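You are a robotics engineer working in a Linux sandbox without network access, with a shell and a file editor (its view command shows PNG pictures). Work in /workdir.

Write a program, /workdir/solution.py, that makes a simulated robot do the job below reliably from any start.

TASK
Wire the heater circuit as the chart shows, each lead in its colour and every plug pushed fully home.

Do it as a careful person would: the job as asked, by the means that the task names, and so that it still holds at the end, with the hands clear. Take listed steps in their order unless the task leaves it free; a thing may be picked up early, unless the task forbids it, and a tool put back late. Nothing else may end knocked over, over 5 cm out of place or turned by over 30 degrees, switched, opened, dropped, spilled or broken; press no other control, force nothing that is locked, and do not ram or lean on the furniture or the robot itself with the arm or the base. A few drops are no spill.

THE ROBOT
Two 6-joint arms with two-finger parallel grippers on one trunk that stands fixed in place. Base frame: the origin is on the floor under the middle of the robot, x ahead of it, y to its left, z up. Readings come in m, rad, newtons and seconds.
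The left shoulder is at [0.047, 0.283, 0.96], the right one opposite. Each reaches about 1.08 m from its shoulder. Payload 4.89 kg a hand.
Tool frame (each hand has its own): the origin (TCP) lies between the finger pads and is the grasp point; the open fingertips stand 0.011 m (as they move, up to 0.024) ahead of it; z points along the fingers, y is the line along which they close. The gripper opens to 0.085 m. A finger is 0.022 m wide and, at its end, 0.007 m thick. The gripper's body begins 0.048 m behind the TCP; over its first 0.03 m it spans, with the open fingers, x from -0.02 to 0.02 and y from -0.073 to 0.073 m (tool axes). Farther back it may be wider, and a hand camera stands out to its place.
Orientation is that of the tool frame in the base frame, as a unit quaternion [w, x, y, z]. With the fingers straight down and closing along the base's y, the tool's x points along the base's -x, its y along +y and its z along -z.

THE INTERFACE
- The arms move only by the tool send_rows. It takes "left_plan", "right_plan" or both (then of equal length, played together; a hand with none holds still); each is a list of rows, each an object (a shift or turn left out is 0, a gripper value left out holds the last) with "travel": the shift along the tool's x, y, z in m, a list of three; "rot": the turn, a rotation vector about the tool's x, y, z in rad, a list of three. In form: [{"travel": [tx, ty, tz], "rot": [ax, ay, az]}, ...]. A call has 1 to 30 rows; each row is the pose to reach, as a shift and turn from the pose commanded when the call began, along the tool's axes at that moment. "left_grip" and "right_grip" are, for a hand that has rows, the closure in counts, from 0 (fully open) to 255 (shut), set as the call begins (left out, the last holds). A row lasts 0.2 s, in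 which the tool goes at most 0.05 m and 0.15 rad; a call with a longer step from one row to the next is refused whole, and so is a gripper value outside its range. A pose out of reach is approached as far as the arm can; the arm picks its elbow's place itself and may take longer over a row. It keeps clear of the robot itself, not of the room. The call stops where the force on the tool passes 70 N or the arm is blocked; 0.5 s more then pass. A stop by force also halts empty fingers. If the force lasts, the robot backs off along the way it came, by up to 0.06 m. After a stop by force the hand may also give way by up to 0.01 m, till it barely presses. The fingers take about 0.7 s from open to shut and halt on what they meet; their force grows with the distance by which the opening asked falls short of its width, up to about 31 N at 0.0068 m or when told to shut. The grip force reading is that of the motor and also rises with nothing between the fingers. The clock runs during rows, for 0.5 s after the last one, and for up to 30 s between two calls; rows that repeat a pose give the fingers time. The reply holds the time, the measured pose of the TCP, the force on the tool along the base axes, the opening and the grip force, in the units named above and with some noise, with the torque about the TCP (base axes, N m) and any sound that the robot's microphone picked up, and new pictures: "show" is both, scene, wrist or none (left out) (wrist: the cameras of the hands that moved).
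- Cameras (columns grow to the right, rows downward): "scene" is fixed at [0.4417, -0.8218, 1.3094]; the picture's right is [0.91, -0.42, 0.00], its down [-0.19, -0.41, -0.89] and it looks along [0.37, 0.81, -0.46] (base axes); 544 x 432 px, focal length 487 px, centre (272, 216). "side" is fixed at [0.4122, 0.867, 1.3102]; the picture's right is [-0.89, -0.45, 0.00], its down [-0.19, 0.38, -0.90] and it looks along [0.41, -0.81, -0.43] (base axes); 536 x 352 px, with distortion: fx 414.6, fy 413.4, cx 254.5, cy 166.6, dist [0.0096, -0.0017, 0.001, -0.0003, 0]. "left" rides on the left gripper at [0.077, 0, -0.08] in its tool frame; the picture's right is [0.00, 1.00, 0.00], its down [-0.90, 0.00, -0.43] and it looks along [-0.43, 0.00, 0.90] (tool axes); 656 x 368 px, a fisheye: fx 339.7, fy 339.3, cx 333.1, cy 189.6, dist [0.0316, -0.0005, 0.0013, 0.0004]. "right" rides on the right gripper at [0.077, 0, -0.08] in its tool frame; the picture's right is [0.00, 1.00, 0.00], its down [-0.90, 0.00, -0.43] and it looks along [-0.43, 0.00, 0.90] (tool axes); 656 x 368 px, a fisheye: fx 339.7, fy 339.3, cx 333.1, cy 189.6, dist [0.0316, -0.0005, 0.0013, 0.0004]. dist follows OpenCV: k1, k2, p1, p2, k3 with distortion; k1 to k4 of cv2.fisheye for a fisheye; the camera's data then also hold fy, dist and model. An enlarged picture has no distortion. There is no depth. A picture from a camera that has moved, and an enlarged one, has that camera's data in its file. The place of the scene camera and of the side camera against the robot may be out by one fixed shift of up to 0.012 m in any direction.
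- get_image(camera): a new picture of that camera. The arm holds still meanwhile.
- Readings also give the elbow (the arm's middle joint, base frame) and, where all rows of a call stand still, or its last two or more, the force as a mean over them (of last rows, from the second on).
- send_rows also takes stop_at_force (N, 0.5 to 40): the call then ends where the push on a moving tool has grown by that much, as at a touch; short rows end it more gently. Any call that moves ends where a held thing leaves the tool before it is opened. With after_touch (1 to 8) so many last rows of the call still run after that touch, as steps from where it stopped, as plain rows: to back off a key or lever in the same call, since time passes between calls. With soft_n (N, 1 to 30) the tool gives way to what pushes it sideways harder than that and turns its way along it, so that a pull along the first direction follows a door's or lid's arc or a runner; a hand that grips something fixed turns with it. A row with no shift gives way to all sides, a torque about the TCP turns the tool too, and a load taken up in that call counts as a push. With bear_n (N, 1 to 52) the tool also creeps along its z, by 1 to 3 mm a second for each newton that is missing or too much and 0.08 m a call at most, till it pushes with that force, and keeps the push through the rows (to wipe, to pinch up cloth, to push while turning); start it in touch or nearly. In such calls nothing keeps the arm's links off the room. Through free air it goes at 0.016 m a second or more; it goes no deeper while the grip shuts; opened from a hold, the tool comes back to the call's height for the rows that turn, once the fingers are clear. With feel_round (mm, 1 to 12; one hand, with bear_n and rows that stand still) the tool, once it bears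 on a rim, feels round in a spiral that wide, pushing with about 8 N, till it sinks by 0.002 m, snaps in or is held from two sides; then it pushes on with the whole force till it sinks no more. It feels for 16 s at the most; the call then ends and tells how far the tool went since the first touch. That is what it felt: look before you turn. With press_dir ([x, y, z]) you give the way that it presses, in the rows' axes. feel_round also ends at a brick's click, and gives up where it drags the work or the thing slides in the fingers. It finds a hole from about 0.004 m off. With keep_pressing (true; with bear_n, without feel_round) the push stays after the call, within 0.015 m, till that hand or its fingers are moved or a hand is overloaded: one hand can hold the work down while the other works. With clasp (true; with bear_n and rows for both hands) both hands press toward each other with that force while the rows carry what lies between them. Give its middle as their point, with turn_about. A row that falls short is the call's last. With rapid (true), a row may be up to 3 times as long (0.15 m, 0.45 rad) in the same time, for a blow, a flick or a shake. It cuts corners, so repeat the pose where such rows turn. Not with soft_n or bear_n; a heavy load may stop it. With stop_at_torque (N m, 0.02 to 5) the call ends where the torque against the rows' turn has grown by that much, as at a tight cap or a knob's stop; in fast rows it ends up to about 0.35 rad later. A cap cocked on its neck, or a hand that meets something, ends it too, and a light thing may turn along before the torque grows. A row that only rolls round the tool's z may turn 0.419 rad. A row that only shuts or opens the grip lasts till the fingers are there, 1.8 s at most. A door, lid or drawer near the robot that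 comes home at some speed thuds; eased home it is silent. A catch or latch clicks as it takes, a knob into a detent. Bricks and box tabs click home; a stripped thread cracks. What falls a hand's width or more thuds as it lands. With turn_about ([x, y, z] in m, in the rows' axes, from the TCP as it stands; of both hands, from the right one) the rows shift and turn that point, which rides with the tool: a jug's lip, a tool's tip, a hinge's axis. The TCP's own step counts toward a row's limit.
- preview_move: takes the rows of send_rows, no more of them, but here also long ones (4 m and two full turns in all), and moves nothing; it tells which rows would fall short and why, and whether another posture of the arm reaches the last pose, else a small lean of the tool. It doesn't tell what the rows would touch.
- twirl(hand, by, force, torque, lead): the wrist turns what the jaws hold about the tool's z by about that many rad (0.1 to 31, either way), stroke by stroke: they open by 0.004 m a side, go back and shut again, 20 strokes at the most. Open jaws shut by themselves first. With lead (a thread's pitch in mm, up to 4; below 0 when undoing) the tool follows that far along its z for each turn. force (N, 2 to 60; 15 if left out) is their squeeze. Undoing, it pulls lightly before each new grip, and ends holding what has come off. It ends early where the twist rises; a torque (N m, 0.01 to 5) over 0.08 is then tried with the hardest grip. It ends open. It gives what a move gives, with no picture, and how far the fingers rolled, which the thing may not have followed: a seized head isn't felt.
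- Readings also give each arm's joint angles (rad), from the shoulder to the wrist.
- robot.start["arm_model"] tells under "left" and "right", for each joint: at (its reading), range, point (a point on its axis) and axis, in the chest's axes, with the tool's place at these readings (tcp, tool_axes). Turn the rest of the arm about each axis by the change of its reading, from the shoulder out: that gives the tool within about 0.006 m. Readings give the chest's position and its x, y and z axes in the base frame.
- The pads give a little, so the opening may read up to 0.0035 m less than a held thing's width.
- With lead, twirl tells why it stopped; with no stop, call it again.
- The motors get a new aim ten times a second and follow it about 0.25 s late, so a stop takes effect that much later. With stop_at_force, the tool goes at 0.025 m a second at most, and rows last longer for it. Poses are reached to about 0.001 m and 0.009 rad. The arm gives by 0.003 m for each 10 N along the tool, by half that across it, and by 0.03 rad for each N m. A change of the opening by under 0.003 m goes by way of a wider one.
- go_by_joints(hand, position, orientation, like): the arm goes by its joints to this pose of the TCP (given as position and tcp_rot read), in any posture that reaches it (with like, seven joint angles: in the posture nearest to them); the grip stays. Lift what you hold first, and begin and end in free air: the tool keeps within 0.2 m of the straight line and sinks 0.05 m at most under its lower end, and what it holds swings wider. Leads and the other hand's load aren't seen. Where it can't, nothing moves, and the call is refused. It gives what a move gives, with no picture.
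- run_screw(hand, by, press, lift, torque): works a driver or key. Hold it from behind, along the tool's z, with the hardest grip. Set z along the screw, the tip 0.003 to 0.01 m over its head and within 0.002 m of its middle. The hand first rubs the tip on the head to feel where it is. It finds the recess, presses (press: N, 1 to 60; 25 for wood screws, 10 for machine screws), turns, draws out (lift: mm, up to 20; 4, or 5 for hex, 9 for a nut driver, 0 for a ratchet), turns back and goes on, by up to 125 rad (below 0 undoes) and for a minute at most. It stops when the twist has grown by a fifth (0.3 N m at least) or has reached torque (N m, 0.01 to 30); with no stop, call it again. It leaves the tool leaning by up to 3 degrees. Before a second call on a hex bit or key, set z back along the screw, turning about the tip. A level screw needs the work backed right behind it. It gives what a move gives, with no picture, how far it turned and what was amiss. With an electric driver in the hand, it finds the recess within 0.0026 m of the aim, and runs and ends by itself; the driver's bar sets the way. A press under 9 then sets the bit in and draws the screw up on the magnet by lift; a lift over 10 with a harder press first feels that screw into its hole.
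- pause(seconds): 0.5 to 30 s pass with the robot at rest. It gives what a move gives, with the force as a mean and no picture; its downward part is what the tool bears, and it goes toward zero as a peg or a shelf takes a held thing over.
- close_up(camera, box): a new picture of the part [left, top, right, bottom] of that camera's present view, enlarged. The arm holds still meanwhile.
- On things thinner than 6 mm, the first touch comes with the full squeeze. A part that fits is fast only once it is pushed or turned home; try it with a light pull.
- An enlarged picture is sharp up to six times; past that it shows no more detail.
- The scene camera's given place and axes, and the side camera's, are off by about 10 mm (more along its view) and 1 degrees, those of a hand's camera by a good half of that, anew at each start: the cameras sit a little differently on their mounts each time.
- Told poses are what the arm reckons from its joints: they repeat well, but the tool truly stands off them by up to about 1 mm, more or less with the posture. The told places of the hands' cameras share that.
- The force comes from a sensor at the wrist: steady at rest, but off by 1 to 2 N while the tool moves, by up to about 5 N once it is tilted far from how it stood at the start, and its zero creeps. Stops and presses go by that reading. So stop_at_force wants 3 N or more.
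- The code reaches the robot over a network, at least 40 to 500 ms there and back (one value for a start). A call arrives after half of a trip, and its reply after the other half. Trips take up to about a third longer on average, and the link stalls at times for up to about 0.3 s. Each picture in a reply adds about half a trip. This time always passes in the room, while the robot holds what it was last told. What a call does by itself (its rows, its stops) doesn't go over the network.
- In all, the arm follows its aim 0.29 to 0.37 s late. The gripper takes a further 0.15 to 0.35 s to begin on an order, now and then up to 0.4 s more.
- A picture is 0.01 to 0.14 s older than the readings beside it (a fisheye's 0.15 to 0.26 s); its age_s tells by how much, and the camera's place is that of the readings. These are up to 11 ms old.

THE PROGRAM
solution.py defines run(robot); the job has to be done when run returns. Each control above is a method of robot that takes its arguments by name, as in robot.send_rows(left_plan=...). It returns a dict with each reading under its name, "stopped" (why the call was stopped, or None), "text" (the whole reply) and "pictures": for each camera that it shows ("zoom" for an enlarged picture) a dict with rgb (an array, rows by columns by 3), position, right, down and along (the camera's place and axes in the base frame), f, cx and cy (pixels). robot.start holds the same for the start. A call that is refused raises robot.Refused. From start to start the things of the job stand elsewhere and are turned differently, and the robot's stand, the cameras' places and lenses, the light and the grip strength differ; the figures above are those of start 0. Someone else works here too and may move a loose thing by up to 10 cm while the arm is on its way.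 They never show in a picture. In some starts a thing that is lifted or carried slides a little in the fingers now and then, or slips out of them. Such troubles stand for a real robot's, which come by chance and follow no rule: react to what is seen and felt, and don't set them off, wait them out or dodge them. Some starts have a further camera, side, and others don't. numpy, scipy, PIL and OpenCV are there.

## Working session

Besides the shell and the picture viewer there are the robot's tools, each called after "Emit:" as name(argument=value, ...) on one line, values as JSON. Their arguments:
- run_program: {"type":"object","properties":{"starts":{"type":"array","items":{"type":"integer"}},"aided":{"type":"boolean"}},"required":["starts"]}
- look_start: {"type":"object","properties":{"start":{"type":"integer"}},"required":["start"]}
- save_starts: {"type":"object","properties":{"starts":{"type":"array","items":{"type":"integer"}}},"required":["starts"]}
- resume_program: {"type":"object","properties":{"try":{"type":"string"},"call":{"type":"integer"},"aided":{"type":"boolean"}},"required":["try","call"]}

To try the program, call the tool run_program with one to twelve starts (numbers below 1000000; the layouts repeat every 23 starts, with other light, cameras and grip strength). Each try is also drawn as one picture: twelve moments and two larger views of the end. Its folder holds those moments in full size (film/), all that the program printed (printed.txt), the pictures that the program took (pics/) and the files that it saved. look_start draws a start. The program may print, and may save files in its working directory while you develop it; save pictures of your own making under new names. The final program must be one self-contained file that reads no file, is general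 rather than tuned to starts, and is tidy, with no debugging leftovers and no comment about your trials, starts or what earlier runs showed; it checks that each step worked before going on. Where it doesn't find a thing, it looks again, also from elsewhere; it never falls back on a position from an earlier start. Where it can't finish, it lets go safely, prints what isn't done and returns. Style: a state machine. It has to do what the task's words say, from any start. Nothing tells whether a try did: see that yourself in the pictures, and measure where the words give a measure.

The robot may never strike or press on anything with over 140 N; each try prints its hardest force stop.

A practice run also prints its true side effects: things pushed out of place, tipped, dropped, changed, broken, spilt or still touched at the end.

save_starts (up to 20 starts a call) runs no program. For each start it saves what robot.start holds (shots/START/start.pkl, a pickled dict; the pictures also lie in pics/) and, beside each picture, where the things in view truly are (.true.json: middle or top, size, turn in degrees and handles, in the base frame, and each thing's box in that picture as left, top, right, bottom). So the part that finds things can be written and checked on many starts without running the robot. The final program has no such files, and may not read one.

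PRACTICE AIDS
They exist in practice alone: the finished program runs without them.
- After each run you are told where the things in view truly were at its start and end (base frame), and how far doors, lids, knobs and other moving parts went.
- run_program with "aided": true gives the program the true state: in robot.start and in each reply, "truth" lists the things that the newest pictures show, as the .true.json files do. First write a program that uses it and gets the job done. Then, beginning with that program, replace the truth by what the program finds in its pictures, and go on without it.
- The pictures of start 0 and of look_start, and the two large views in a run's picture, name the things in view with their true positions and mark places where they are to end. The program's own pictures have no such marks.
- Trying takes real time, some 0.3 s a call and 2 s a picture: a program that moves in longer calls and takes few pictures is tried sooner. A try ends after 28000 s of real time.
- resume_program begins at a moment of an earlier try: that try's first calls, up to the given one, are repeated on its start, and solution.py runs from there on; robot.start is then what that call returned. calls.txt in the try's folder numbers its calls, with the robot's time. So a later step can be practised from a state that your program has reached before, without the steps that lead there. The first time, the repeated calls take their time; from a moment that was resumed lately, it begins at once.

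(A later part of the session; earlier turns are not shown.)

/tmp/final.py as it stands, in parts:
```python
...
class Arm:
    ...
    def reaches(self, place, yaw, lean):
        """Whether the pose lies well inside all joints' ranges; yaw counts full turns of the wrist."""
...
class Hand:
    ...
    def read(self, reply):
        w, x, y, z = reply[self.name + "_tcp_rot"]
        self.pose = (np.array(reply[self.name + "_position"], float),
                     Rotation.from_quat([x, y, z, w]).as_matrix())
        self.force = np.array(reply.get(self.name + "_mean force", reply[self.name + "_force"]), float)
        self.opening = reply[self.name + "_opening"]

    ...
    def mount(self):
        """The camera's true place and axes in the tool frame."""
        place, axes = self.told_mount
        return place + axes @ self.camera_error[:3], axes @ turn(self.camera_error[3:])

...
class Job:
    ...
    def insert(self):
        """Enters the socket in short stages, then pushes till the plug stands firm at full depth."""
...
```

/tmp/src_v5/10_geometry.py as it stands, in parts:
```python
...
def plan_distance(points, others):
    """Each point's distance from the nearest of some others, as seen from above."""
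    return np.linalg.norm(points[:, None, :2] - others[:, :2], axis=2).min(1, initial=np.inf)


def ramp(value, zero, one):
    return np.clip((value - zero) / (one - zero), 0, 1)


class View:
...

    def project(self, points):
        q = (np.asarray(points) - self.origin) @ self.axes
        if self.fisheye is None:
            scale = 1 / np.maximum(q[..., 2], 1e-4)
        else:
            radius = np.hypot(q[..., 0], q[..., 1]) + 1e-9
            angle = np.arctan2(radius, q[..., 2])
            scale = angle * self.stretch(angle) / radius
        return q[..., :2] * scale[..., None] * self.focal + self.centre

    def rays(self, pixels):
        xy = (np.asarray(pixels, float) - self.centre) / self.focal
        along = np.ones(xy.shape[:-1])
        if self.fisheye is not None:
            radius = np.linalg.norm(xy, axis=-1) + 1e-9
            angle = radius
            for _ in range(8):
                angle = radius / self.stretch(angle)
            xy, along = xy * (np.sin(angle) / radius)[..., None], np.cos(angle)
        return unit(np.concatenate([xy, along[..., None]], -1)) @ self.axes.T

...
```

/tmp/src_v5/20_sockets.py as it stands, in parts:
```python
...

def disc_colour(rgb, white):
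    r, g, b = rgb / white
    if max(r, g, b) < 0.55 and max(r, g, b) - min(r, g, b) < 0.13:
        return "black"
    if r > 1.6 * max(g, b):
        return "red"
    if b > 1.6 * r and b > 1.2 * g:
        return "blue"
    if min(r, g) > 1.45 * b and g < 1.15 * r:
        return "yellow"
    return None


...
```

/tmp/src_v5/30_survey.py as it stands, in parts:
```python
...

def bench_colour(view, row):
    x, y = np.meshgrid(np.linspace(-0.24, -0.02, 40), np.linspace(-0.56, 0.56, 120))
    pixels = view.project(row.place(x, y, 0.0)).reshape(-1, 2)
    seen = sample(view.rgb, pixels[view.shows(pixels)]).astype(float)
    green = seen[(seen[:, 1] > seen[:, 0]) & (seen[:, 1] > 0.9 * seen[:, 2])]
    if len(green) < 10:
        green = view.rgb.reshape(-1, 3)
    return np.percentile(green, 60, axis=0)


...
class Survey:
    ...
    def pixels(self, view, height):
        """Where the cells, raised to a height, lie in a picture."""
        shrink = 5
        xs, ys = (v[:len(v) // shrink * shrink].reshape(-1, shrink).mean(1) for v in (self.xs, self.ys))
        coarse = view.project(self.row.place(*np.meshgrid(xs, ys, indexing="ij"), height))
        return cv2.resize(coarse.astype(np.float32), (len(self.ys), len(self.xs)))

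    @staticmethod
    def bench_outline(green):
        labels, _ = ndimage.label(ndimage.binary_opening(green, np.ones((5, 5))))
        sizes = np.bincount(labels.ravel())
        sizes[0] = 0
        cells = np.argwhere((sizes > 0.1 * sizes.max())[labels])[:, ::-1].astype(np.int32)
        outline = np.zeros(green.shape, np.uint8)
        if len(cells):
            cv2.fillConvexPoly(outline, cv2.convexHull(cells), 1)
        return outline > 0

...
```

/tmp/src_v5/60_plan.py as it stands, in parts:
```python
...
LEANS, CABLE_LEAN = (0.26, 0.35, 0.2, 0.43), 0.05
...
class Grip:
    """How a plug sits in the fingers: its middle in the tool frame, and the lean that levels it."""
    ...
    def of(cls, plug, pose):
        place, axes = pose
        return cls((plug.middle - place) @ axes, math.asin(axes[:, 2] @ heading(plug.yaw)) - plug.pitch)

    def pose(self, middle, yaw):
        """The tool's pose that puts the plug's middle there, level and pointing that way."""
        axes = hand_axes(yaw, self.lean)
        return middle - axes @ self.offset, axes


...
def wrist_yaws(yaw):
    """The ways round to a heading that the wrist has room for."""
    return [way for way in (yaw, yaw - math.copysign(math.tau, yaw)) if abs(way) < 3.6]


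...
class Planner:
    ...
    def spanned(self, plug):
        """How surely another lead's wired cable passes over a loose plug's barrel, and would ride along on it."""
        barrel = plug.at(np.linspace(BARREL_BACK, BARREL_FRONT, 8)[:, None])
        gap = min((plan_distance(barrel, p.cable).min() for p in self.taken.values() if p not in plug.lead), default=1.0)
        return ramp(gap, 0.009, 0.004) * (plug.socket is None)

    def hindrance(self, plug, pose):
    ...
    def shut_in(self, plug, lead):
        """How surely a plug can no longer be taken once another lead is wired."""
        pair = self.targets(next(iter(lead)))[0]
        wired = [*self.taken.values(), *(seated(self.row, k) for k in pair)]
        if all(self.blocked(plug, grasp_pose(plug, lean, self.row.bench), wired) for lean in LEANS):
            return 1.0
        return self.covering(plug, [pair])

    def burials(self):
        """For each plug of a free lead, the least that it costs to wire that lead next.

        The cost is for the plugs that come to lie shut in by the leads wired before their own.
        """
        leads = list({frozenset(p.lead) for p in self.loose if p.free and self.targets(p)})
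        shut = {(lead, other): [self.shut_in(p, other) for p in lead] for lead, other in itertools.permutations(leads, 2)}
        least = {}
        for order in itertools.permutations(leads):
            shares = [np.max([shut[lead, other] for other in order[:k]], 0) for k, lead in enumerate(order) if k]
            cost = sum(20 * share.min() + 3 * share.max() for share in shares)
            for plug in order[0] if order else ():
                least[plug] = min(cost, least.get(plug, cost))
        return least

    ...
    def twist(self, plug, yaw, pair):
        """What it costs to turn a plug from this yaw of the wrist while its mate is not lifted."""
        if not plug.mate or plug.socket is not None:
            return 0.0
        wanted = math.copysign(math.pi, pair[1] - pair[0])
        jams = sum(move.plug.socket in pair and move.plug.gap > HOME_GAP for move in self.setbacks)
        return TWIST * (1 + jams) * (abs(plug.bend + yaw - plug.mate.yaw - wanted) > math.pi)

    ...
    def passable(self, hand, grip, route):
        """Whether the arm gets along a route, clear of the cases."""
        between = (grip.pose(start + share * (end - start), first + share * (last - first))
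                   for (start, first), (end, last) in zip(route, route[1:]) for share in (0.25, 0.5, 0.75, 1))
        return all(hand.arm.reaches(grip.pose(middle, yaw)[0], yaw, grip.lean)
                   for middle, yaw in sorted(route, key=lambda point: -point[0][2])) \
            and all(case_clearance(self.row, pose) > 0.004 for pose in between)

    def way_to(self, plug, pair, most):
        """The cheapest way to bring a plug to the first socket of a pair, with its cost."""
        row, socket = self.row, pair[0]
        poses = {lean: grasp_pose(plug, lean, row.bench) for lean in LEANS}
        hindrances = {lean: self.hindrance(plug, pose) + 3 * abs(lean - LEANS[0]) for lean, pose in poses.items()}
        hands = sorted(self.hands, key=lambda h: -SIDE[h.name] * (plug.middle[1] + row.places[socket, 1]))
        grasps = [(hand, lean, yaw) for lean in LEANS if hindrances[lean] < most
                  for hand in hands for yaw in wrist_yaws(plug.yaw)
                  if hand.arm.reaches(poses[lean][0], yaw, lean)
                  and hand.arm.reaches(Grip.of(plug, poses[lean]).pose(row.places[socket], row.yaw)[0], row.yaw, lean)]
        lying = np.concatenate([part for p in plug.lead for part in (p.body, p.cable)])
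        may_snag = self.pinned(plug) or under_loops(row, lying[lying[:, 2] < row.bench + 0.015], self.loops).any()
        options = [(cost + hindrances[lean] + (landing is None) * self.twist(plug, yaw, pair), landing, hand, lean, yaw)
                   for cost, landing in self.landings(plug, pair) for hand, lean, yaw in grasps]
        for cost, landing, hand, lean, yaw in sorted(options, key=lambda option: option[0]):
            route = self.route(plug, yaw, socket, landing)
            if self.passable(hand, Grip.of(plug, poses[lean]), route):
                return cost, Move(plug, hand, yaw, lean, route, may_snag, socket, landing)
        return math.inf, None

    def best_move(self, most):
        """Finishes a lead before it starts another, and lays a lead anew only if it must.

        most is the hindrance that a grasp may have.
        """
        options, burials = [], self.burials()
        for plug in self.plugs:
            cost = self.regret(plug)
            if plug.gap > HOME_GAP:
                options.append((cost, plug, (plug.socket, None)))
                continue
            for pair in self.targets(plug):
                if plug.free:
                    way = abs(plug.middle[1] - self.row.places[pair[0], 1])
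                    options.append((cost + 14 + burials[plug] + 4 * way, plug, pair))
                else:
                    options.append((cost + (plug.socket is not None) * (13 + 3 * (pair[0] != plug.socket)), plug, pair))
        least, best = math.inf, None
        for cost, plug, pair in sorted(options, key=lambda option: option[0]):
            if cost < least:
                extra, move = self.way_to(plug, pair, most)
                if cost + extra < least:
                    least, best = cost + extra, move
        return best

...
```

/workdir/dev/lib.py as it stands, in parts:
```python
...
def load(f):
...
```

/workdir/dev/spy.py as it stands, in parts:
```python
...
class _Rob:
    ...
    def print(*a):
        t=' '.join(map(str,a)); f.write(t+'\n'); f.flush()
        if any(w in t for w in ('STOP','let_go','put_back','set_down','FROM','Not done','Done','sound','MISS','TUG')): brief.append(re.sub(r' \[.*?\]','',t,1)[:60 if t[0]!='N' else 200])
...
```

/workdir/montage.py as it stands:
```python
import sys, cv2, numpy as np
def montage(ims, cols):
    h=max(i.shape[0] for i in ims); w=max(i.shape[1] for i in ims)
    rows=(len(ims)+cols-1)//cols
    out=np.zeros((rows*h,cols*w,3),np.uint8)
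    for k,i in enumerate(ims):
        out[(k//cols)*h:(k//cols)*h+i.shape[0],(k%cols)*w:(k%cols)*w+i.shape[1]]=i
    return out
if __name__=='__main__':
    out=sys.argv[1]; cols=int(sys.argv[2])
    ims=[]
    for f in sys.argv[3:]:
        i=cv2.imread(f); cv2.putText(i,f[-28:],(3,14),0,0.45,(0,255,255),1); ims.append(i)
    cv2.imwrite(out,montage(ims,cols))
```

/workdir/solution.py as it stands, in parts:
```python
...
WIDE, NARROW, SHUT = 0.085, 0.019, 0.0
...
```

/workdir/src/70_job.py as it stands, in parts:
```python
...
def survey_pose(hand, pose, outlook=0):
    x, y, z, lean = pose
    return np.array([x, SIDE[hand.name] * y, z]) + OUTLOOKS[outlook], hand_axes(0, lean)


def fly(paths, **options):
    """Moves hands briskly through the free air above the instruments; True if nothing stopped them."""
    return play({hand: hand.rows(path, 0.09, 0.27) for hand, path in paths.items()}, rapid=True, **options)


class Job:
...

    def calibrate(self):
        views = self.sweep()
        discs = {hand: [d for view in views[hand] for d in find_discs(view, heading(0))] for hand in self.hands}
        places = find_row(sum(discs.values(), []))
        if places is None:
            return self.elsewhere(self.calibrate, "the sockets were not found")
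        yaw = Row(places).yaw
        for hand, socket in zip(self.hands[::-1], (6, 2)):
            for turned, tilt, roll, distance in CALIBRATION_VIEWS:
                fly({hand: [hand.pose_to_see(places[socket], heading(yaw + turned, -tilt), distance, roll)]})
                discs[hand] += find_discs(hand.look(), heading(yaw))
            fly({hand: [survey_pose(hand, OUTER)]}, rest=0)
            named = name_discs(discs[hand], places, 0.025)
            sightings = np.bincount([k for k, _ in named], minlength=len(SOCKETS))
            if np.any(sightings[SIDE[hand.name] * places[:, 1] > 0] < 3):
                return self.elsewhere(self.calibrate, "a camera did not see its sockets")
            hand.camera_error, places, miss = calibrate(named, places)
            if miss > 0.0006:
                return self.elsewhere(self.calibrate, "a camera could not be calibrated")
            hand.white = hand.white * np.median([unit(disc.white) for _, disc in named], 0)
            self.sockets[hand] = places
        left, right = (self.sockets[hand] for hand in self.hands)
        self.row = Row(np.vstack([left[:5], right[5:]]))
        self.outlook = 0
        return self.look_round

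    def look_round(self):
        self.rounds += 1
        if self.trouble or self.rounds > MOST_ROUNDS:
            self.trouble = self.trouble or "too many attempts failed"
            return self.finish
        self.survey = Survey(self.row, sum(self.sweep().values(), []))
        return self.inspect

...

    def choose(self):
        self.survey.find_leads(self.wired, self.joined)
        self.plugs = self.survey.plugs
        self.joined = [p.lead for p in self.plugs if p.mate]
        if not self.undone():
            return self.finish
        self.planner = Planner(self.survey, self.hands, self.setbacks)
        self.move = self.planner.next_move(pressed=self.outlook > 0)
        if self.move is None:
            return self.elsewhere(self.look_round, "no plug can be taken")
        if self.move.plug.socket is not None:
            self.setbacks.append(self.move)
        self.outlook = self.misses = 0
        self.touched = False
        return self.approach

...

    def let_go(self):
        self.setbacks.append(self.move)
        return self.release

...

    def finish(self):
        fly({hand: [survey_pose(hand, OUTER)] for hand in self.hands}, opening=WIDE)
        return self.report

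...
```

```bash
cd /workdir && python3 - <<'E'
def sub(p,*pairs):
    s=open(p).read()
    for a,b in pairs:
        assert s.count(a)==1,(p,a,s.count(a)); s=s.replace(a,b)
    open(p,'w').write(s)
sub('src/60_plan.py',
('''        gap = min((plan_distance(barrel, p.cable).min() for p in self.taken.values() if p not in plug.lead), default=1.0)
        return ramp(gap, 0.009, 0.004) * (plug.socket is None)
''','''        gaps = [plan_distance(barrel, p.cable).min() for p in self.taken.values() if p not in plug.lead]
        return ramp(min(gaps, default=1.0), 0.009, 0.004) * (plug.socket is None)
'''),
('''        shut = {(lead, other): [self.shut_in(p, other) for p in lead] for lead, other in itertools.permutations(leads, 2)}
''','''        shut = {(lead, other): [self.shut_in(p, other) for p in lead]
                for lead, other in itertools.permutations(leads, 2)}
'''),
('''                else:
                    options.append((cost + (plug.socket is not None) * (13 + 3 * (pair[0] != plug.socket)), plug, pair))
''','''                elif plug.socket is None:
                    options.append((cost, plug, pair))
                else:
                    options.append((cost + 13 + 3 * (pair[0] != plug.socket), plug, pair))
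'''),
('''        grasps = [(hand, lean, yaw) for lean in LEANS if hindrances[lean] < most
                  for hand in hands for yaw in wrist_yaws(plug.yaw)
                  if hand.arm.reaches(poses[lean][0], yaw, lean)
                  and hand.arm.reaches(Grip.of(plug, poses[lean]).pose(row.places[socket], row.yaw)[0], row.yaw, lean)]
''','''        grips = {lean: Grip.of(plug, pose) for lean, pose in poses.items()}
        grasps = [(hand, lean, yaw) for lean in LEANS if hindrances[lean] < most
                  for hand in hands for yaw in wrist_yaws(plug.yaw)
                  if hand.arm.reaches(poses[lean][0], yaw, lean)
                  and hand.arm.reaches(grips[lean].pose(row.places[socket], row.yaw)[0], row.yaw, lean)]
'''),
('''self.passable(hand, Grip.of(plug, poses[lean]), route)''','''self.passable(hand, grips[lean], route)'''),
('''        options = [(cost + hindrances[lean] + (landing is None) * self.twist(plug, yaw, pair), landing, hand, lean, yaw)
                   for cost''','''        options = [(cost + hindrances[lean] + (landing is None) * self.twist(plug, yaw, pair),
                    landing, hand, lean, yaw)
                   for cost'''),
)
sub('src/20_sockets.py',('''def disc_colour(rgb, white):
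''','''def disc_colour(rgb, white):
    """The name of a disc's colour, judged against its panel's white, or None."""
'''))
sub('src/30_survey.py',('''    def bench_outline(green):
''','''    def bench_outline(green):
        """The cells within the hull of the large patches of the bench's colour."""
'''),('''def bench_colour(view, row):
''','''def bench_colour(view, row):
    """The bare bench's colour in a picture."""
'''))
sub('src/10_geometry.py',('''    def project(self, points):
''','''    def project(self, points):
        """The pixels at which points show."""
'''),('''    def rays(self, pixels):
''','''    def rays(self, pixels):
        """The ways from the camera through pixels."""
'''))
sub('src/70_job.py',('''    def calibrate(self):
''','''    def calibrate(self):
        """Finds the row of sockets and, from views of them, how each hand's camera sits on its mount."""
'''),('''    def look_round(self):
''','''    def look_round(self):
        """Surveys the bench anew, unless it is time to give up."""
'''),('''    def choose(self):
''','''    def choose(self):
        """Traces the leads and picks the next move, or finds that all is done."""
'''),('''    def let_go(self):
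''','''    def let_go(self):
        """Gives the move up and notes it, so that the next one is tried another way."""
'''),('''    def finish(self):
''','''    def finish(self):
        """Parks both hands, open and clear of the work."""
'''))
s=open('src/60_plan.py').read().rstrip('\n')+'\n\n\n'; open('src/60_plan.py','w').write(s)
E
awk 'length>118{print FILENAME":"FNR": "length}' src/*.py; sed -n 70p src/70_job.py; python3 dev/t21.py 026_start61:167 026_start72:264 019_start38:283 026_start68:293 028_start81:298
```

```text
src/70_job.py:70: 119
            fly({hand: [survey_pose(hand, pose, self.outlook)] for hand, pose in zip(self.hands, poses)}, opening=WIDE)
026_start61:167 yellow(879,-209)6 right yaw 0 lean 14 ->6 land [ 735. -390.] 0.2s
026_start72:264 yellow(809,-117)None right yaw -22 lean 14 ->6 land [ 751. -290.] 0.6s
019_start38:283 black(725,45)None right yaw 0 lean 20 ->0 land [ 753. -169.] 0.4s
026_start68:293 black(768,-162)None right yaw -52 lean 14 ->5 land None 0.1s
028_start81:298 red(738,363)None left yaw 29 lean 14 ->2 land [703. 324.] 0.3s
```

```bash
cd /workdir && python3 - <<'E'
p='src/70_job.py'; s=open(p).read()
s=s.replace('''            fly({hand: [survey_pose(hand, pose, self.outlook)] for hand, pose in zip(self.hands, poses)}, opening=WIDE)
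''','''            fly({hand: [survey_pose(hand, pose, self.outlook)] for hand, pose in zip(self.hands, poses)},
                opening=WIDE)
''')
open(p,'w').write(s)
E
cat src/*.py > solution.py && python3 -c "import solution" && rm -rf __pycache__ && cp -r src /tmp/src_v6 && md5sum solution.py
```

```text
59413244e6e4b7db6a2d848a1152c767  solution.py
```

Emit:
run_program(starts=[85,86,87,88,89,90,91,92,93,94,95,96])

```text
start 85: the program ran to its end; ended at 671 s after 349 calls; force stops 0; side effects: none; picture: runs/029_start85/film.png
truly, at the start (base frame, m): red lead middle [0.834, 0.349, 0.743]; red plug middle [0.925, 0.398, 0.746], turned -94.0 degrees; red plug middle [0.918, 0.288, 0.746], turned -94.0 degrees; red lead middle [0.713, 0.04, 0.743]; red plug middle [0.789, 0.109, 0.746], turned -80.0 degrees; red plug middle [0.808, 0.001, 0.746], turned -80.0 degrees; black lead middle [0.71, -0.15, 0.743]; black plug middle [0.819, -0.042, 0.746], turned -94.0 degrees; black plug middle [0.803, -0.272, 0.746], turned -94.0 degrees; yellow lead middle [0.745, -0.302, 0.743]; yellow plug middle [0.824, -0.239, 0.746], turned -85.0 degrees; yellow plug middle [0.839, -0.348, 0.746], turned -84.0 degrees; blue lead middle [0.673, -0.263, 0.745]; blue plug middle [0.758, -0.205, 0.746], turned -88.0 degrees; blue plug middle [0.762, -0.316, 0.746], turned -89.0 degrees
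truly, at the end (base frame, m): red lead middle [0.797, 0.082, 0.762]; red plug middle [0.88, 0.12, 0.785], turned -90.0 degrees; red plug middle [0.88, 0.045, 0.785], turned -90.0 degrees; red lead middle [0.792, -0.037, 0.778]; red plug middle [0.88, 0.005, 0.785], turned -90.0 degrees; red plug middle [0.88, -0.08, 0.785], turned -90.0 degrees; black lead middle [0.804, 0.036, 0.773]; black plug middle [0.88, 0.16, 0.785], turned 90.0 degrees; black plug middle [0.88, -0.12, 0.785], turned -90.0 degrees; yellow lead middle [0.798, -0.224, 0.765]; yellow plug middle [0.88, -0.16, 0.785], turned -90.0 degrees; yellow plug middle [0.88, -0.285, 0.785], turned -90.0 degrees; blue lead middle [0.797, -0.263, 0.768]; blue plug middle [0.88, -0.2, 0.785], turned -90.0 degrees; blue plug middle [0.88, -0.325, 0.785], turned -90.0 degrees
Done: all ten plugs are home.

start 86: the program ran to its end; ended at 684 s after 320 calls; force stops 0; side effects: none; picture: runs/029_start86/film.png
truly, at the start (base frame, m): red lead middle [0.647, 0.322, 0.742]; red plug middle [0.748, 0.344, 0.746], turned -110.0 degrees; red plug middle [0.71, 0.241, 0.746], turned -110.0 degrees; red lead middle [0.772, 0.185, 0.743]; red plug middle [0.856, 0.245, 0.746], turned -87.0 degrees; red plug middle [0.862, 0.135, 0.746], turned -87.0 degrees; black lead middle [0.745, -0.045, 0.742]; black plug middle [0.835, 0.079, 0.746], turned -85.0 degrees; black plug middle [0.856, -0.15, 0.746], turned -85.0 degrees; yellow lead middle [0.867, -0.458, 0.743]; yellow plug middle [0.963, -0.42, 0.746], turned -101.0 degrees; yellow plug middle [0.943, -0.529, 0.746], turned -101.0 degrees; blue lead middle [0.773, -0.3, 0.743]; blue plug middle [0.862, -0.248, 0.746],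 turned -91.0 degrees; blue plug middle [0.859, -0.358, 0.746], turned -91.0 degrees
truly, at the end (base frame, m): red lead middle [0.793, 0.081, 0.771]; red plug middle [0.88, 0.12, 0.785], turned -90.0 degrees; red plug middle [0.88, 0.045, 0.785], turned -90.0 degrees; red lead middle [0.796, -0.038, 0.763]; red plug middle [0.88, 0.005, 0.785], turned -90.0 degrees; red plug middle [0.88, -0.08, 0.785], turned -90.0 degrees; black lead middle [0.792, 0.018, 0.766]; black plug middle [0.88, 0.159, 0.785], turned -90.0 degrees; black plug middle [0.88, -0.12, 0.785], turned -90.0 degrees; yellow lead middle [0.796, -0.223, 0.77]; yellow plug middle [0.88, -0.16, 0.785], turned -90.0 degrees; yellow plug middle [0.88, -0.285, 0.785], turned -90.0 degrees; blue lead middle [0.796, -0.262, 0.768]; blue plug middle [0.88, -0.2, 0.785], turned -90.0 degrees; blue plug middle [0.88, -0.325, 0.785], turned -90.0 degrees
Done: all ten plugs are home.

start 87: the program ran to its end; ended at 649 s after 322 calls; force stops 0; side effects: none; picture: runs/029_start87/film.png
truly, at the start (base frame, m): red lead middle [0.653, 0.242, 0.743]; red plug middle [0.717, 0.323, 0.746], turned -71.0 degrees; red plug middle [0.753, 0.219, 0.746], turned -71.0 degrees; red lead middle [0.7, 0.132, 0.743]; red plug middle [0.795, 0.173, 0.746], turned -99.0 degrees; red plug middle [0.777, 0.064, 0.746], turned -99.0 degrees; black lead middle [0.634, -0.115, 0.743]; black plug middle [0.703, 0.024, 0.746], turned -73.0 degrees; black plug middle [0.761, -0.198, 0.746], turned -76.0 degrees; yellow lead middle [0.705, -0.428, 0.743]; yellow plug middle [0.787, -0.365, 0.746], turned -84.0 degrees; yellow plug middle [0.797, -0.474, 0.746], turned -84.0 degrees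; blue lead middle [0.62, -0.12, 0.744]; blue plug middle [0.681, -0.037, 0.746], turned -68.0 degrees; blue plug middle [0.721, -0.139, 0.746], turned -68.0 degrees
truly, at the end (base frame, m): red lead middle [0.745, 0.132, 0.767]; red plug middle [0.83, 0.17, 0.785], turned -90.0 degrees; red plug middle [0.83, 0.095, 0.785], turned -90.0 degrees; red lead middle [0.747, 0.013, 0.763]; red plug middle [0.83, 0.055, 0.785], turned -90.0 degrees; red plug middle [0.83, -0.03, 0.785], turned -90.0 degrees; black lead middle [0.743, 0.065, 0.766]; black plug middle [0.83, 0.21, 0.785], turned -90.0 degrees; black plug middle [0.83, -0.07, 0.785], turned -90.0 degrees; yellow lead middle [0.746, -0.172, 0.769]; yellow plug middle [0.83, -0.11, 0.785], turned -90.0 degrees; yellow plug middle [0.83, -0.235, 0.785], turned -90.0 degrees; blue lead middle [0.746, -0.213, 0.773]; blue plug middle [0.83, -0.275, 0.785], turned 90.0 degrees; blue plug middle [0.83, -0.15, 0.785], turned 90.0 degrees
Done: all ten plugs are home.

start 88: the program ran to its end; ended at 654 s after 323 calls; force stops 0; side effects: none; picture: runs/029_start88/film.png
truly, at the start (base frame, m): red lead middle [0.838, 0.402, 0.743]; red plug middle [0.941, 0.413, 0.746], turned -116.0 degrees; red plug middle [0.893, 0.314, 0.746], turned -116.0 degrees; red lead middle [0.765, 0.098, 0.743]; red plug middle [0.861, 0.135, 0.746], turned -101.0 degrees; red plug middle [0.84, 0.027, 0.746], turned -101.0 degrees; black lead middle [0.673, -0.15, 0.742]; black plug middle [0.787, -0.04, 0.746], turned -89.0 degrees; black plug middle [0.763, -0.262, 0.746], turned -88.0 degrees; yellow lead middle [0.764, -0.326, 0.744]; yellow plug middle [0.858, -0.274, 0.746], turned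 -97.0 degrees; yellow plug middle [0.844, -0.384, 0.746], turned -97.0 degrees; blue lead middle [0.695, -0.171, 0.743]; blue plug middle [0.798, -0.138, 0.746], turned -100.0 degrees; blue plug middle [0.763, -0.234, 0.746], turned -93.0 degrees
truly, at the end (base frame, m): red lead middle [0.796, 0.083, 0.764]; red plug middle [0.88, 0.12, 0.785], turned -90.0 degrees; red plug middle [0.88, 0.045, 0.785], turned -90.0 degrees; red lead middle [0.794, -0.038, 0.77]; red plug middle [0.88, 0.005, 0.785], turned -90.0 degrees; red plug middle [0.88, -0.08, 0.785], turned -90.0 degrees; black lead middle [0.795, 0.019, 0.762]; black plug middle [0.88, 0.16, 0.785], turned -90.0 degrees; black plug middle [0.88, -0.12, 0.785], turned -90.0 degrees; yellow lead middle [0.797, -0.23, 0.771]; yellow plug middle [0.88, -0.16, 0.785], turned -90.0 degrees; yellow plug middle [0.88, -0.285, 0.785], turned -90.0 degrees; blue lead middle [0.797, -0.263, 0.766]; blue plug middle [0.88, -0.2, 0.785], turned -90.0 degrees; blue plug middle [0.88, -0.325, 0.785], turned -90.0 degrees
Done: all ten plugs are home.

start 89: the program ran to its end; ended at 633 s after 321 calls; force stops 0; side effects: none; picture: runs/029_start89/film.png
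truly, at the start (base frame, m): red lead middle [0.771, 0.409, 0.743]; red plug middle [0.851, 0.474, 0.746], turned -83.0 degrees; red plug middle [0.864, 0.365, 0.746], turned -83.0 degrees; red lead middle [0.672, 0.22, 0.743]; red plug middle [0.722, 0.31, 0.746], turned -61.0 degrees; red plug middle [0.775, 0.214, 0.746], turned -61.0 degrees; black lead middle [0.731, -0.035, 0.743]; black plug middle [0.825, 0.087, 0.746], turned -86.0 degrees; black plug middle [0.84, -0.143, 0.746], turned -86.0 degrees; yellow lead middle [0.771, -0.35, 0.743]; yellow plug middle [0.834, -0.268, 0.746], turned -70.0 degrees; yellow plug middle [0.872, -0.372, 0.746], turned -70.0 degrees; blue lead middle [0.766, -0.163, 0.743]; blue plug middle [0.852, -0.107, 0.746], turned -89.0 degrees; blue plug middle [0.854, -0.217, 0.746], turned -89.0 degrees
truly, at the end (base frame, m): red lead middle [0.794, 0.182, 0.768]; red plug middle [0.88, 0.22, 0.785], turned -90.0 degrees; red plug middle [0.88, 0.145, 0.785], turned -90.0 degrees; red lead middle [0.794, 0.062, 0.769]; red plug middle [0.88, 0.105, 0.785], turned -90.0 degrees; red plug middle [0.88, 0.02, 0.785], turned -90.0 degrees; black lead middle [0.797, 0.119, 0.758]; black plug middle [0.88, 0.26, 0.785], turned -90.0 degrees; black plug middle [0.88, -0.02, 0.785], turned -90.0 degrees; yellow lead middle [0.797, -0.122, 0.767]; yellow plug middle [0.88, -0.06, 0.785], turned -90.0 degrees; yellow plug middle [0.88, -0.185, 0.785], turned -90.0 degrees; blue lead middle [0.796, -0.163, 0.77]; blue plug middle [0.88, -0.1, 0.785], turned -90.0 degrees; blue plug middle [0.88, -0.225, 0.785], turned -90.0 degrees
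Done: all ten plugs are home.

start 90: the program ran to its end; ended at 668 s after 327 calls; force stops 0; side effects: none; picture: runs/029_start90/film.png
truly, at the start (base frame, m): red lead middle [0.644, 0.333, 0.744]; red plug middle [0.741, 0.368, 0.746], turned -103.0 degrees; red plug middle [0.717, 0.261, 0.746], turned -103.0 degrees; red lead middle [0.616, 0.255, 0.743]; red plug middle [0.699, 0.317, 0.746], turned -86.0 degrees; red plug middle [0.706, 0.206, 0.746], turned -85.0 degrees; black lead middle [0.69, 0.101, 0.742]; black plug middle [0.783, 0.223, 0.746], turned -86.0 degrees; black plug middle [0.8, -0.006, 0.746], turned -86.0 degrees; yellow lead middle [0.618, -0.246, 0.743]; yellow plug middle [0.69, -0.171, 0.746], turned -75.0 degrees; yellow plug middle [0.717, -0.279, 0.746], turned -76.0 degrees; blue lead middle [0.677, -0.138, 0.743]; blue plug middle [0.739, -0.045, 0.746], turned -75.0 degrees; blue plug middle [0.768, -0.151, 0.746], turned -75.0 degrees
truly, at the end (base frame, m): red lead middle [0.745, 0.183, 0.766]; red plug middle [0.83, 0.22, 0.785], turned -90.0 degrees; red plug middle [0.83, 0.145, 0.785], turned -90.0 degrees; red lead middle [0.747, 0.064, 0.763]; red plug middle [0.83, 0.105, 0.785], turned -90.0 degrees; red plug middle [0.83, 0.02, 0.785], turned -90.0 degrees; black lead middle [0.744, 0.12, 0.765]; black plug middle [0.83, 0.26, 0.785], turned -90.0 degrees; black plug middle [0.83, -0.02, 0.785], turned 90.0 degrees; yellow lead middle [0.744, -0.123, 0.775]; yellow plug middle [0.83, -0.06, 0.785], turned -90.0 degrees; yellow plug middle [0.83, -0.185, 0.785], turned -90.0 degrees; blue lead middle [0.751, -0.179, 0.766]; blue plug middle [0.83, -0.1, 0.785], turned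 -90.0 degrees; blue plug middle [0.83, -0.225, 0.785], turned -90.0 degrees
Done: all ten plugs are home.

start 91: the program ran to its end; ended at 618 s after 318 calls; force stops 0; side effects: none; picture: runs/029_start91/film.png
truly, at the start (base frame, m): red lead middle [0.822, 0.301, 0.743]; red plug middle [0.887, 0.38, 0.746], turned -72.0 degrees; red plug middle [0.922, 0.276, 0.746], turned -72.0 degrees; red lead middle [0.773, 0.051, 0.744]; red plug middle [0.864, 0.099, 0.746], turned -95.0 degrees; red plug middle [0.856, -0.011, 0.746], turned -95.0 degrees; black lead middle [0.703, -0.026, 0.742]; black plug middle [0.833, 0.055, 0.746], turned -107.0 degrees; black plug middle [0.767, -0.166, 0.746], turned -107.0 degrees; yellow lead middle [0.711, -0.36, 0.744]; yellow plug middle [0.774, -0.278, 0.746], turned -71.0 degrees; yellow plug middle [0.812, -0.384, 0.746], turned -71.0 degrees; blue lead middle [0.738, -0.262, 0.743]; blue plug middle [0.83, -0.215, 0.746], turned -95.0 degrees; blue plug middle [0.82, -0.325, 0.746], turned -95.0 degrees
truly, at the end (base frame, m): red lead middle [0.796, 0.083, 0.765]; red plug middle [0.88, 0.12, 0.785], turned -90.0 degrees; red plug middle [0.88, 0.045, 0.785], turned -90.0 degrees; red lead middle [0.795, -0.038, 0.767]; red plug middle [0.88, 0.005, 0.785], turned -90.0 degrees; red plug middle [0.88, -0.08, 0.785], turned -90.0 degrees; black lead middle [0.791, 0.02, 0.77]; black plug middle [0.88, 0.16, 0.785], turned -90.0 degrees; black plug middle [0.88, -0.12, 0.785], turned -90.0 degrees; yellow lead middle [0.797, -0.224, 0.768]; yellow plug middle [0.88, -0.16, 0.785], turned -90.0 degrees; yellow plug middle [0.88, -0.285, 0.785], turned -90.0 degrees; blue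 lead middle [0.797, -0.262, 0.766]; blue plug middle [0.88, -0.2, 0.785], turned -90.0 degrees; blue plug middle [0.88, -0.325, 0.785], turned -90.0 degrees
Done: all ten plugs are home.

start 92: the program ran to its end; ended at 733 s after 330 calls; force stops 0; side effects: none; picture: runs/029_start92/film.png
truly, at the start (base frame, m): red lead middle [0.855, 0.449, 0.743]; red plug middle [0.955, 0.476, 0.746], turned -107.0 degrees; red plug middle [0.922, 0.371, 0.746], turned -107.0 degrees; red lead middle [0.767, 0.278, 0.743]; red plug middle [0.858, 0.326, 0.746], turned -95.0 degrees; red plug middle [0.85, 0.216, 0.746], turned -95.0 degrees; black lead middle [0.734, -0.108, 0.743]; black plug middle [0.796, 0.024, 0.746], turned -73.0 degrees; black plug middle [0.863, -0.196, 0.746], turned -73.0 degrees; yellow lead middle [0.773, -0.37, 0.743]; yellow plug middle [0.861, -0.316, 0.746], turned -91.0 degrees; yellow plug middle [0.86, -0.426, 0.746], turned -90.0 degrees; blue lead middle [0.689, -0.071, 0.743]; blue plug middle [0.792, -0.077, 0.746], turned -125.0 degrees; blue plug middle [0.729, -0.167, 0.746], turned -125.0 degrees
truly, at the end (base frame, m): red lead middle [0.796, 0.132, 0.763]; red plug middle [0.88, 0.17, 0.785], turned -90.0 degrees; red plug middle [0.88, 0.095, 0.785], turned -90.0 degrees; red lead middle [0.794, 0.013, 0.769]; red plug middle [0.88, 0.055, 0.785], turned -90.0 degrees; red plug middle [0.88, -0.03, 0.785], turned -90.0 degrees; black lead middle [0.795, 0.07, 0.769]; black plug middle [0.88, 0.209, 0.785], turned -90.0 degrees; black plug middle [0.88, -0.07, 0.785], turned -90.0 degrees; yellow lead middle [0.796, -0.173, 0.77]; yellow plug middle [0.88, -0.11, 0.785], turned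 -90.0 degrees; yellow plug middle [0.88, -0.235, 0.785], turned -90.0 degrees; blue lead middle [0.797, -0.213, 0.767]; blue plug middle [0.88, -0.15, 0.785], turned -90.0 degrees; blue plug middle [0.88, -0.275, 0.785], turned -90.0 degrees
Done: all ten plugs are home.

start 93: the program ran to its end; ended at 648 s after 320 calls; force stops 0; side effects: none; picture: runs/029_start93/film.png
truly, at the start (base frame, m): red lead middle [0.746, 0.455, 0.743]; red plug middle [0.843, 0.488, 0.746], turned -103.0 degrees; red plug middle [0.818, 0.381, 0.746], turned -103.0 degrees; red lead middle [0.765, 0.197, 0.743]; red plug middle [0.862, 0.233, 0.746], turned -102.0 degrees; red plug middle [0.84, 0.125, 0.746], turned -102.0 degrees; black lead middle [0.698, -0.039, 0.743]; black plug middle [0.814, 0.074, 0.746], turned -91.0 degrees; black plug middle [0.778, -0.173, 0.746], turned -99.0 degrees; yellow lead middle [0.735, -0.378, 0.743]; yellow plug middle [0.811, -0.309, 0.746], turned -80.0 degrees; yellow plug middle [0.831, -0.417, 0.746], turned -80.0 degrees; blue lead middle [0.695, -0.085, 0.744]; blue plug middle [0.763, -0.015, 0.746], turned -76.0 degrees; blue plug middle [0.796, -0.102, 0.746], turned -69.0 degrees
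truly, at the end (base frame, m): red lead middle [0.794, 0.182, 0.768]; red plug middle [0.88, 0.22, 0.785], turned -90.0 degrees; red plug middle [0.88, 0.145, 0.785], turned -90.0 degrees; red lead middle [0.794, 0.061, 0.769]; red plug middle [0.88, 0.105, 0.785], turned -90.0 degrees; red plug middle [0.88, 0.02, 0.785], turned -90.0 degrees; black lead middle [0.796, 0.119, 0.759]; black plug middle [0.88, 0.26, 0.785], turned -90.0 degrees; black plug middle [0.88, -0.02, 0.785], turned -90.0 degrees; yellow lead middle [0.796, -0.122, 0.771]; yellow plug middle [0.88, -0.06, 0.785], turned -90.0 degrees; yellow plug middle [0.88, -0.185, 0.785], turned -90.0 degrees; blue lead middle [0.796, -0.163, 0.769]; blue plug middle [0.88, -0.1, 0.785], turned -90.0 degrees; blue plug middle [0.88, -0.225, 0.785], turned -90.0 degrees
Done: all ten plugs are home.

start 94: the program ran to its end; ended at 660 s after 354 calls; force stops 0; side effects: none; picture: runs/029_start94/film.png
truly, at the start (base frame, m): red lead middle [0.771, 0.439, 0.743]; red plug middle [0.875, 0.437, 0.746], turned -123.0 degrees; red plug middle [0.815, 0.345, 0.746], turned -123.0 degrees; red lead middle [0.695, 0.059, 0.743]; red plug middle [0.741, 0.147, 0.746], turned -60.0 degrees; red plug middle [0.801, 0.057, 0.746], turned -62.0 degrees; black lead middle [0.68, 0.007, 0.743]; black plug middle [0.797, 0.103, 0.746], turned -99.0 degrees; black plug middle [0.764, -0.124, 0.746], turned -101.0 degrees; yellow lead middle [0.628, -0.292, 0.743]; yellow plug middle [0.705, -0.229, 0.746], turned -84.0 degrees; yellow plug middle [0.724, -0.322, 0.746], turned -76.0 degrees; blue lead middle [0.72, -0.219, 0.743]; blue plug middle [0.805, -0.163, 0.746],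 turned -88.0 degrees; blue plug middle [0.81, -0.273, 0.746], turned -89.0 degrees
truly, at the end (base frame, m): red lead middle [0.743, 0.132, 0.77]; red plug middle [0.83, 0.17, 0.785], turned -90.0 degrees; red plug middle [0.83, 0.095, 0.785], turned -90.0 degrees; red lead middle [0.747, 0.011, 0.762]; red plug middle [0.83, 0.055, 0.785], turned -90.0 degrees; red plug middle [0.83, -0.03, 0.785], turned -90.0 degrees; black lead middle [0.742, 0.069, 0.765]; black plug middle [0.83, 0.21, 0.785], turned -90.0 degrees; black plug middle [0.83, -0.07, 0.785], turned -90.0 degrees; yellow lead middle [0.746, -0.173, 0.769]; yellow plug middle [0.83, -0.11, 0.785], turned -90.0 degrees; yellow plug middle [0.83, -0.235, 0.785], turned -90.0 degrees; blue lead middle [0.747, -0.213, 0.766]; blue plug middle [0.83, -0.15, 0.785], turned -90.0 degrees; blue plug middle [0.83, -0.275, 0.785], turned -90.0 degrees
Done: all ten plugs are home.

start 95: the program ran to its end; ended at 687 s after 342 calls; force stops 0; side effects: none; picture: runs/029_start95/film.png
truly, at the start (base frame, m): red lead middle [0.647, 0.215, 0.742]; red plug middle [0.715, 0.292, 0.746], turned -74.0 degrees; red plug middle [0.746, 0.186, 0.746], turned -74.0 degrees; red lead middle [0.745, 0.198, 0.743]; red plug middle [0.825, 0.263, 0.746], turned -83.0 degrees; red plug middle [0.838, 0.153, 0.746], turned -83.0 degrees; black lead middle [0.645, -0.129, 0.738]; black plug middle [0.727, 0.0, 0.746], turned -82.0 degrees; black plug middle [0.761, -0.227, 0.746], turned -81.0 degrees; yellow lead middle [0.836, -0.442, 0.743]; yellow plug middle [0.895, -0.358, 0.746], turned -67.0 degrees; yellow plug middle [0.938, -0.459, 0.746], turned -67.0 degrees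; blue lead middle [0.759, -0.165, 0.746]; blue plug middle [0.852, -0.133, 0.746], turned -99.0 degrees; blue plug middle [0.835, -0.241, 0.746], turned -99.0 degrees
truly, at the end (base frame, m): red lead middle [0.795, 0.133, 0.767]; red plug middle [0.88, 0.17, 0.785], turned -90.0 degrees; red plug middle [0.88, 0.095, 0.785], turned -90.0 degrees; red lead middle [0.797, 0.011, 0.762]; red plug middle [0.88, 0.055, 0.785], turned -90.0 degrees; red plug middle [0.88, -0.03, 0.785], turned -90.0 degrees; black lead middle [0.792, 0.068, 0.766]; black plug middle [0.88, 0.21, 0.785], turned -90.0 degrees; black plug middle [0.88, -0.07, 0.785], turned -90.0 degrees; yellow lead middle [0.796, -0.172, 0.769]; yellow plug middle [0.88, -0.11, 0.785], turned -90.0 degrees; yellow plug middle [0.88, -0.235, 0.785], turned -90.0 degrees; blue lead middle [0.796, -0.206, 0.772]; blue plug middle [0.88, -0.15, 0.785], turned -90.0 degrees; blue plug middle [0.88, -0.275, 0.785], turned -90.0 degrees
Done: all ten plugs are home.

start 96: the program ran to its end; ended at 682 s after 336 calls; force stops 0; side effects: none; picture: runs/029_start96/film.png
truly, at the start (base frame, m): red lead middle [0.773, 0.439, 0.743]; red plug middle [0.871, 0.471, 0.746], turned -104.0 degrees; red plug middle [0.844, 0.365, 0.746], turned -104.0 degrees; red lead middle [0.728, 0.117, 0.743]; red plug middle [0.778, 0.207, 0.746], turned -61.0 degrees; red plug middle [0.832, 0.112, 0.746], turned -61.0 degrees; black lead middle [0.644, -0.081, 0.739]; black plug middle [0.707, 0.057, 0.746], turned -71.0 degrees; black plug middle [0.776, -0.16, 0.746], turned -72.0 degrees; yellow lead middle [0.825, -0.315, 0.743]; yellow plug middle [0.928, -0.31, 0.746],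 turned -119.0 degrees; yellow plug middle [0.875, -0.406, 0.746], turned -119.0 degrees; blue lead middle [0.672, -0.138, 0.743]; blue plug middle [0.768, -0.101, 0.746], turned -100.0 degrees; blue plug middle [0.748, -0.209, 0.746], turned -101.0 degrees
truly, at the end (base frame, m): red lead middle [0.794, 0.182, 0.769]; red plug middle [0.88, 0.22, 0.785], turned -90.0 degrees; red plug middle [0.88, 0.145, 0.785], turned -90.0 degrees; red lead middle [0.793, 0.062, 0.774]; red plug middle [0.88, 0.105, 0.785], turned -90.0 degrees; red plug middle [0.88, 0.02, 0.785], turned -90.0 degrees; black lead middle [0.794, 0.119, 0.764]; black plug middle [0.88, 0.26, 0.785], turned -90.0 degrees; black plug middle [0.88, -0.02, 0.785], turned -90.0 degrees; yellow lead middle [0.796, -0.123, 0.77]; yellow plug middle [0.88, -0.06, 0.785], turned -90.0 degrees; yellow plug middle [0.88, -0.185, 0.785], turned -90.0 degrees; blue lead middle [0.797, -0.163, 0.767]; blue plug middle [0.88, -0.1, 0.785], turned -90.0 degrees; blue plug middle [0.88, -0.225, 0.785], turned -90.0 degrees
Done: all ten plugs are home.
```

```bash
cd /workdir && md5sum solution.py && cat src/*.py | md5sum && ls runs/029_start85 && ls runs/029_start85/pics | head -8 && ls runs/029_start85/pics | wc -l && ls runs/029_start85/film && head -5 runs/029_start85/calls.txt | cut -c1-220 && sed -n 50,62p runs/029_start85/calls.txt | cut -c1-220
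```

```text
59413244e6e4b7db6a2d848a1152c767  solution.py
59413244e6e4b7db6a2d848a1152c767  -
calls.txt
film
film.png
pics
printed.txt
solution.py
000_left.json
000_left.png
000_right.json
000_right.png
000_scene.json
000_scene.png
000_side.json
000_side.png
286
00_0s.png
01_24s.png
02_49s.png
03_85s.png
04_113s.png
05_153s.png
06_194s.png
07_256s.png
08_332s.png
09_444s.png
10_560s.png
11_671s.png
1 1.7 s send_rows
2 1.8 s get_image
3 1.9 s get_image
4 3.6 s send_rows
5 3.7 s get_image
50 43.6 s get_image
51 48.9 s send_rows
52 50.6 s send_rows
53 50.7 s get_image
54 56.5 s send_rows
55 57.8 s send_rows
56 61.5 s send_rows
57 61.6 s close_up
58 66.0 s send_rows
59 67.7 s send_rows
60 69.8 s send_rows
61 70.7 s send_rows
62 72.0 s send_rows
```

```bash
cd /workdir && cat > dev/seq.py <<'E'
# per try: the calls between two surveys, from calls.txt (s = send_rows, g = get_image, c = close_up)
import glob,sys,re
for d in sorted(glob.glob('runs/%s*'%sys.argv[1])):
    s=''.join(l.split()[3][0] for l in open(d+'/calls.txt') if l[0].isdigit())
    parts=s.split('sggsggsgg')
    print(d[5:],len(parts)-3,'moves:',' '.join(parts[2:]))
E
python3 dev/seq.py 029 | cut -c1-330; ls runs/029_start85/pics | tail -24 | tr '\n' ' '
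```

```text
029_start85 11 moves: ssgssscssssss scssgssscssssss scssgssssscssssss scssggsssscssssss scssgsssssscssssss scssgssssscssssss scssssssscssssss scssggssscssssss scssggsssscssssss scssgssssscssssss scssggssscssssss scscscscscscscscscscs
029_start86 10 moves: ssgsssscssssss scssgssscssssss scssgsssscssssss scssggssscssssss scssgssssscssssss scssgssscssssss scssgssssscssssss scssgsssscssssss scssgsssscssssss scssggsssscssssss scscscscscscscscscscs
029_start87 10 moves: ssgsssscssssss scssggssscssssss scssgsssscssssss scssggssscssssss scssgsssssscssssss scssggssscsssssss scssgsssscssssss scssgssscssssss scssgsssscssssss scssggssscssssss scscscscscscscscscscs
029_start88 10 moves: ssgsssscssssss scssggssscssssss scssgsssscssssss scssggssscssssss scssgsssssscssssss scssggssscssssss scssgsssscssssss scssgsssscssssss scssgssssscssssss scssggsssscssssss scscscscscscscscscscs
029_start89 10 moves: ssgssssscssssss scssgssscssssss scssgsssssscssssss scssgssscssssss scssgsssscssssss scssgssscssssss scssgsssscssssss scssgsssscssssss scssgssssscssssss scssggsssscssssss scscscscscscscscscscs
029_start90 10 moves: ssgsssscssssss scssggssscssssss scssgssscssssss scssgssscssssss scssgssssscssssss scssggssscssssss scssgssssscssssss scssggsssscssssss scscssgssssscssssss scscssggsssscssssss scscscscscscscscscscs
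029_start91 10 moves: ssgsssscssssss scssgsssscssssss scssgssssscssssss scssgsssscssssss scssgsssscssssss scssgssscssssss scssgsssscssssss scssgssssscssssss scssgsssscssssss scssgsssscssssss scscscscscscscscscscs
029_start92 7 moves: ssgssssscssssss scssggsssscssssss scssgssscsssssssggsgggsggscssgssscssssss scssgsssscssssss scssgsssscssssss scscssgssssscssssss scssgsssscssssss scscssgssssscsssssssgggsggsggscscssgsssscsssssssggsgggsggscsccscscscscscscscscs
029_start93 9 moves: ssgsssscssssss scssggssscssssss scssgsssssscssssss scssgssscssssss scssgsssscsssssssgggsggsggscssgsssscssssss scssgsssscssssss scssggsssscssssss scssgsssscssssss scssgssscssssss scscscscscscscscscscs
029_start94 11 moves: sgsggs ssgssssscssssss scssggssscssssss scssgssssscssssss scssggssscssssss scsssssscssssss scssgsssssscssssss scssgssscssssss scssgssssscsssssssggsgggsggscssggsssscssssss scssgsssscssssss scssggsssscssssss gscscscscscscscscscscs
029_start95 11 moves: ssgsssscssssss scssgssscssssss scssgssssscssssss scssgssscssssss scssgsssssscssssss scssgssscssssss scssgsssscssssss scssgssscssssss scssgsssscssssss scssssssscssssss scssgsssscssssss scscscscscscscscscscs
029_start96 10 moves: sgsgs ssgssscssssss scssggssscssssss scssgssscssssss scssgssscssssss scssggsssscssssss scscssggsssscsssssssggsgggsggscscssgssssscssssss scscssggsssscssssss scscssgsssscssssss scscssggsssscssssss scscscscscscscscscscs
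371_left.json 371_left.png 372_right.json 372_right.png 374_zoom.json 374_zoom.png 376_zoom.json 376_zoom.png 378_zoom.json 378_zoom.png 380_zoom.json 380_zoom.png 383_zoom.json 383_zoom.png 385_zoom.json 385_zoom.png 387_zoom.json 387_zoom.png 389_zoom.json 389_zoom.png 391_zoom.json 391_zoom.png 393_zoom.json 393_zoom.png 
```

```bash
cd /workdir && cat > dev/ends.py <<'E'
import glob,sys,json,cv2,numpy as np
sys.path.insert(0,'.')
from montage import montage
ims=[]
for d in sorted(glob.glob('runs/%s*'%sys.argv[1]),key=lambda d:int(d.split('start')[1])):
    fs=sorted(glob.glob(d+'/pics/*_left.json')+glob.glob(d+'/pics/*_right.json'))[-8:]
    f=min(fs,key=lambda f:abs(json.load(open(f))['position'][1]-0.02))
    im=cv2.resize(cv2.imread(f[:-4]+'png')[60:330,20:640],(480,209),interpolation=cv2.INTER_AREA)
    cv2.putText(im,d.split('start')[1],(3,16),0,0.6,(0,255,255),2); ims.append(im)
cv2.imwrite('view/a.png',montage(ims,3))
E
python3 dev/ends.py 029; python3 - <<'E'
import re
for n in (85,94,95):
    L=[l.split() for l in open(f'/workdir/runs/029_start{n}/calls.txt') if l[0].isdigit()]
    s=''.join(l[3][0] for l in L)
    for m in re.finditer('sc(s{6,})cssssss',s):
        a,b=m.span(1); print(n,'calls',a+1,b,[round(float(L[i][1])-float(L[i-1][1]),1) for i in range(a,b)])
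E
```

```text
85 calls 204 210 [4.1, 1.5, 4.0, 1.9, 6.7, 6.7, 1.3]
94 calls 156 161 [3.5, 1.5, 3.8, 1.9, 1.8, 1.3]
95 calls 274 280 [4.0, 1.6, 3.9, 1.7, 6.8, 6.7, 1.7]
```

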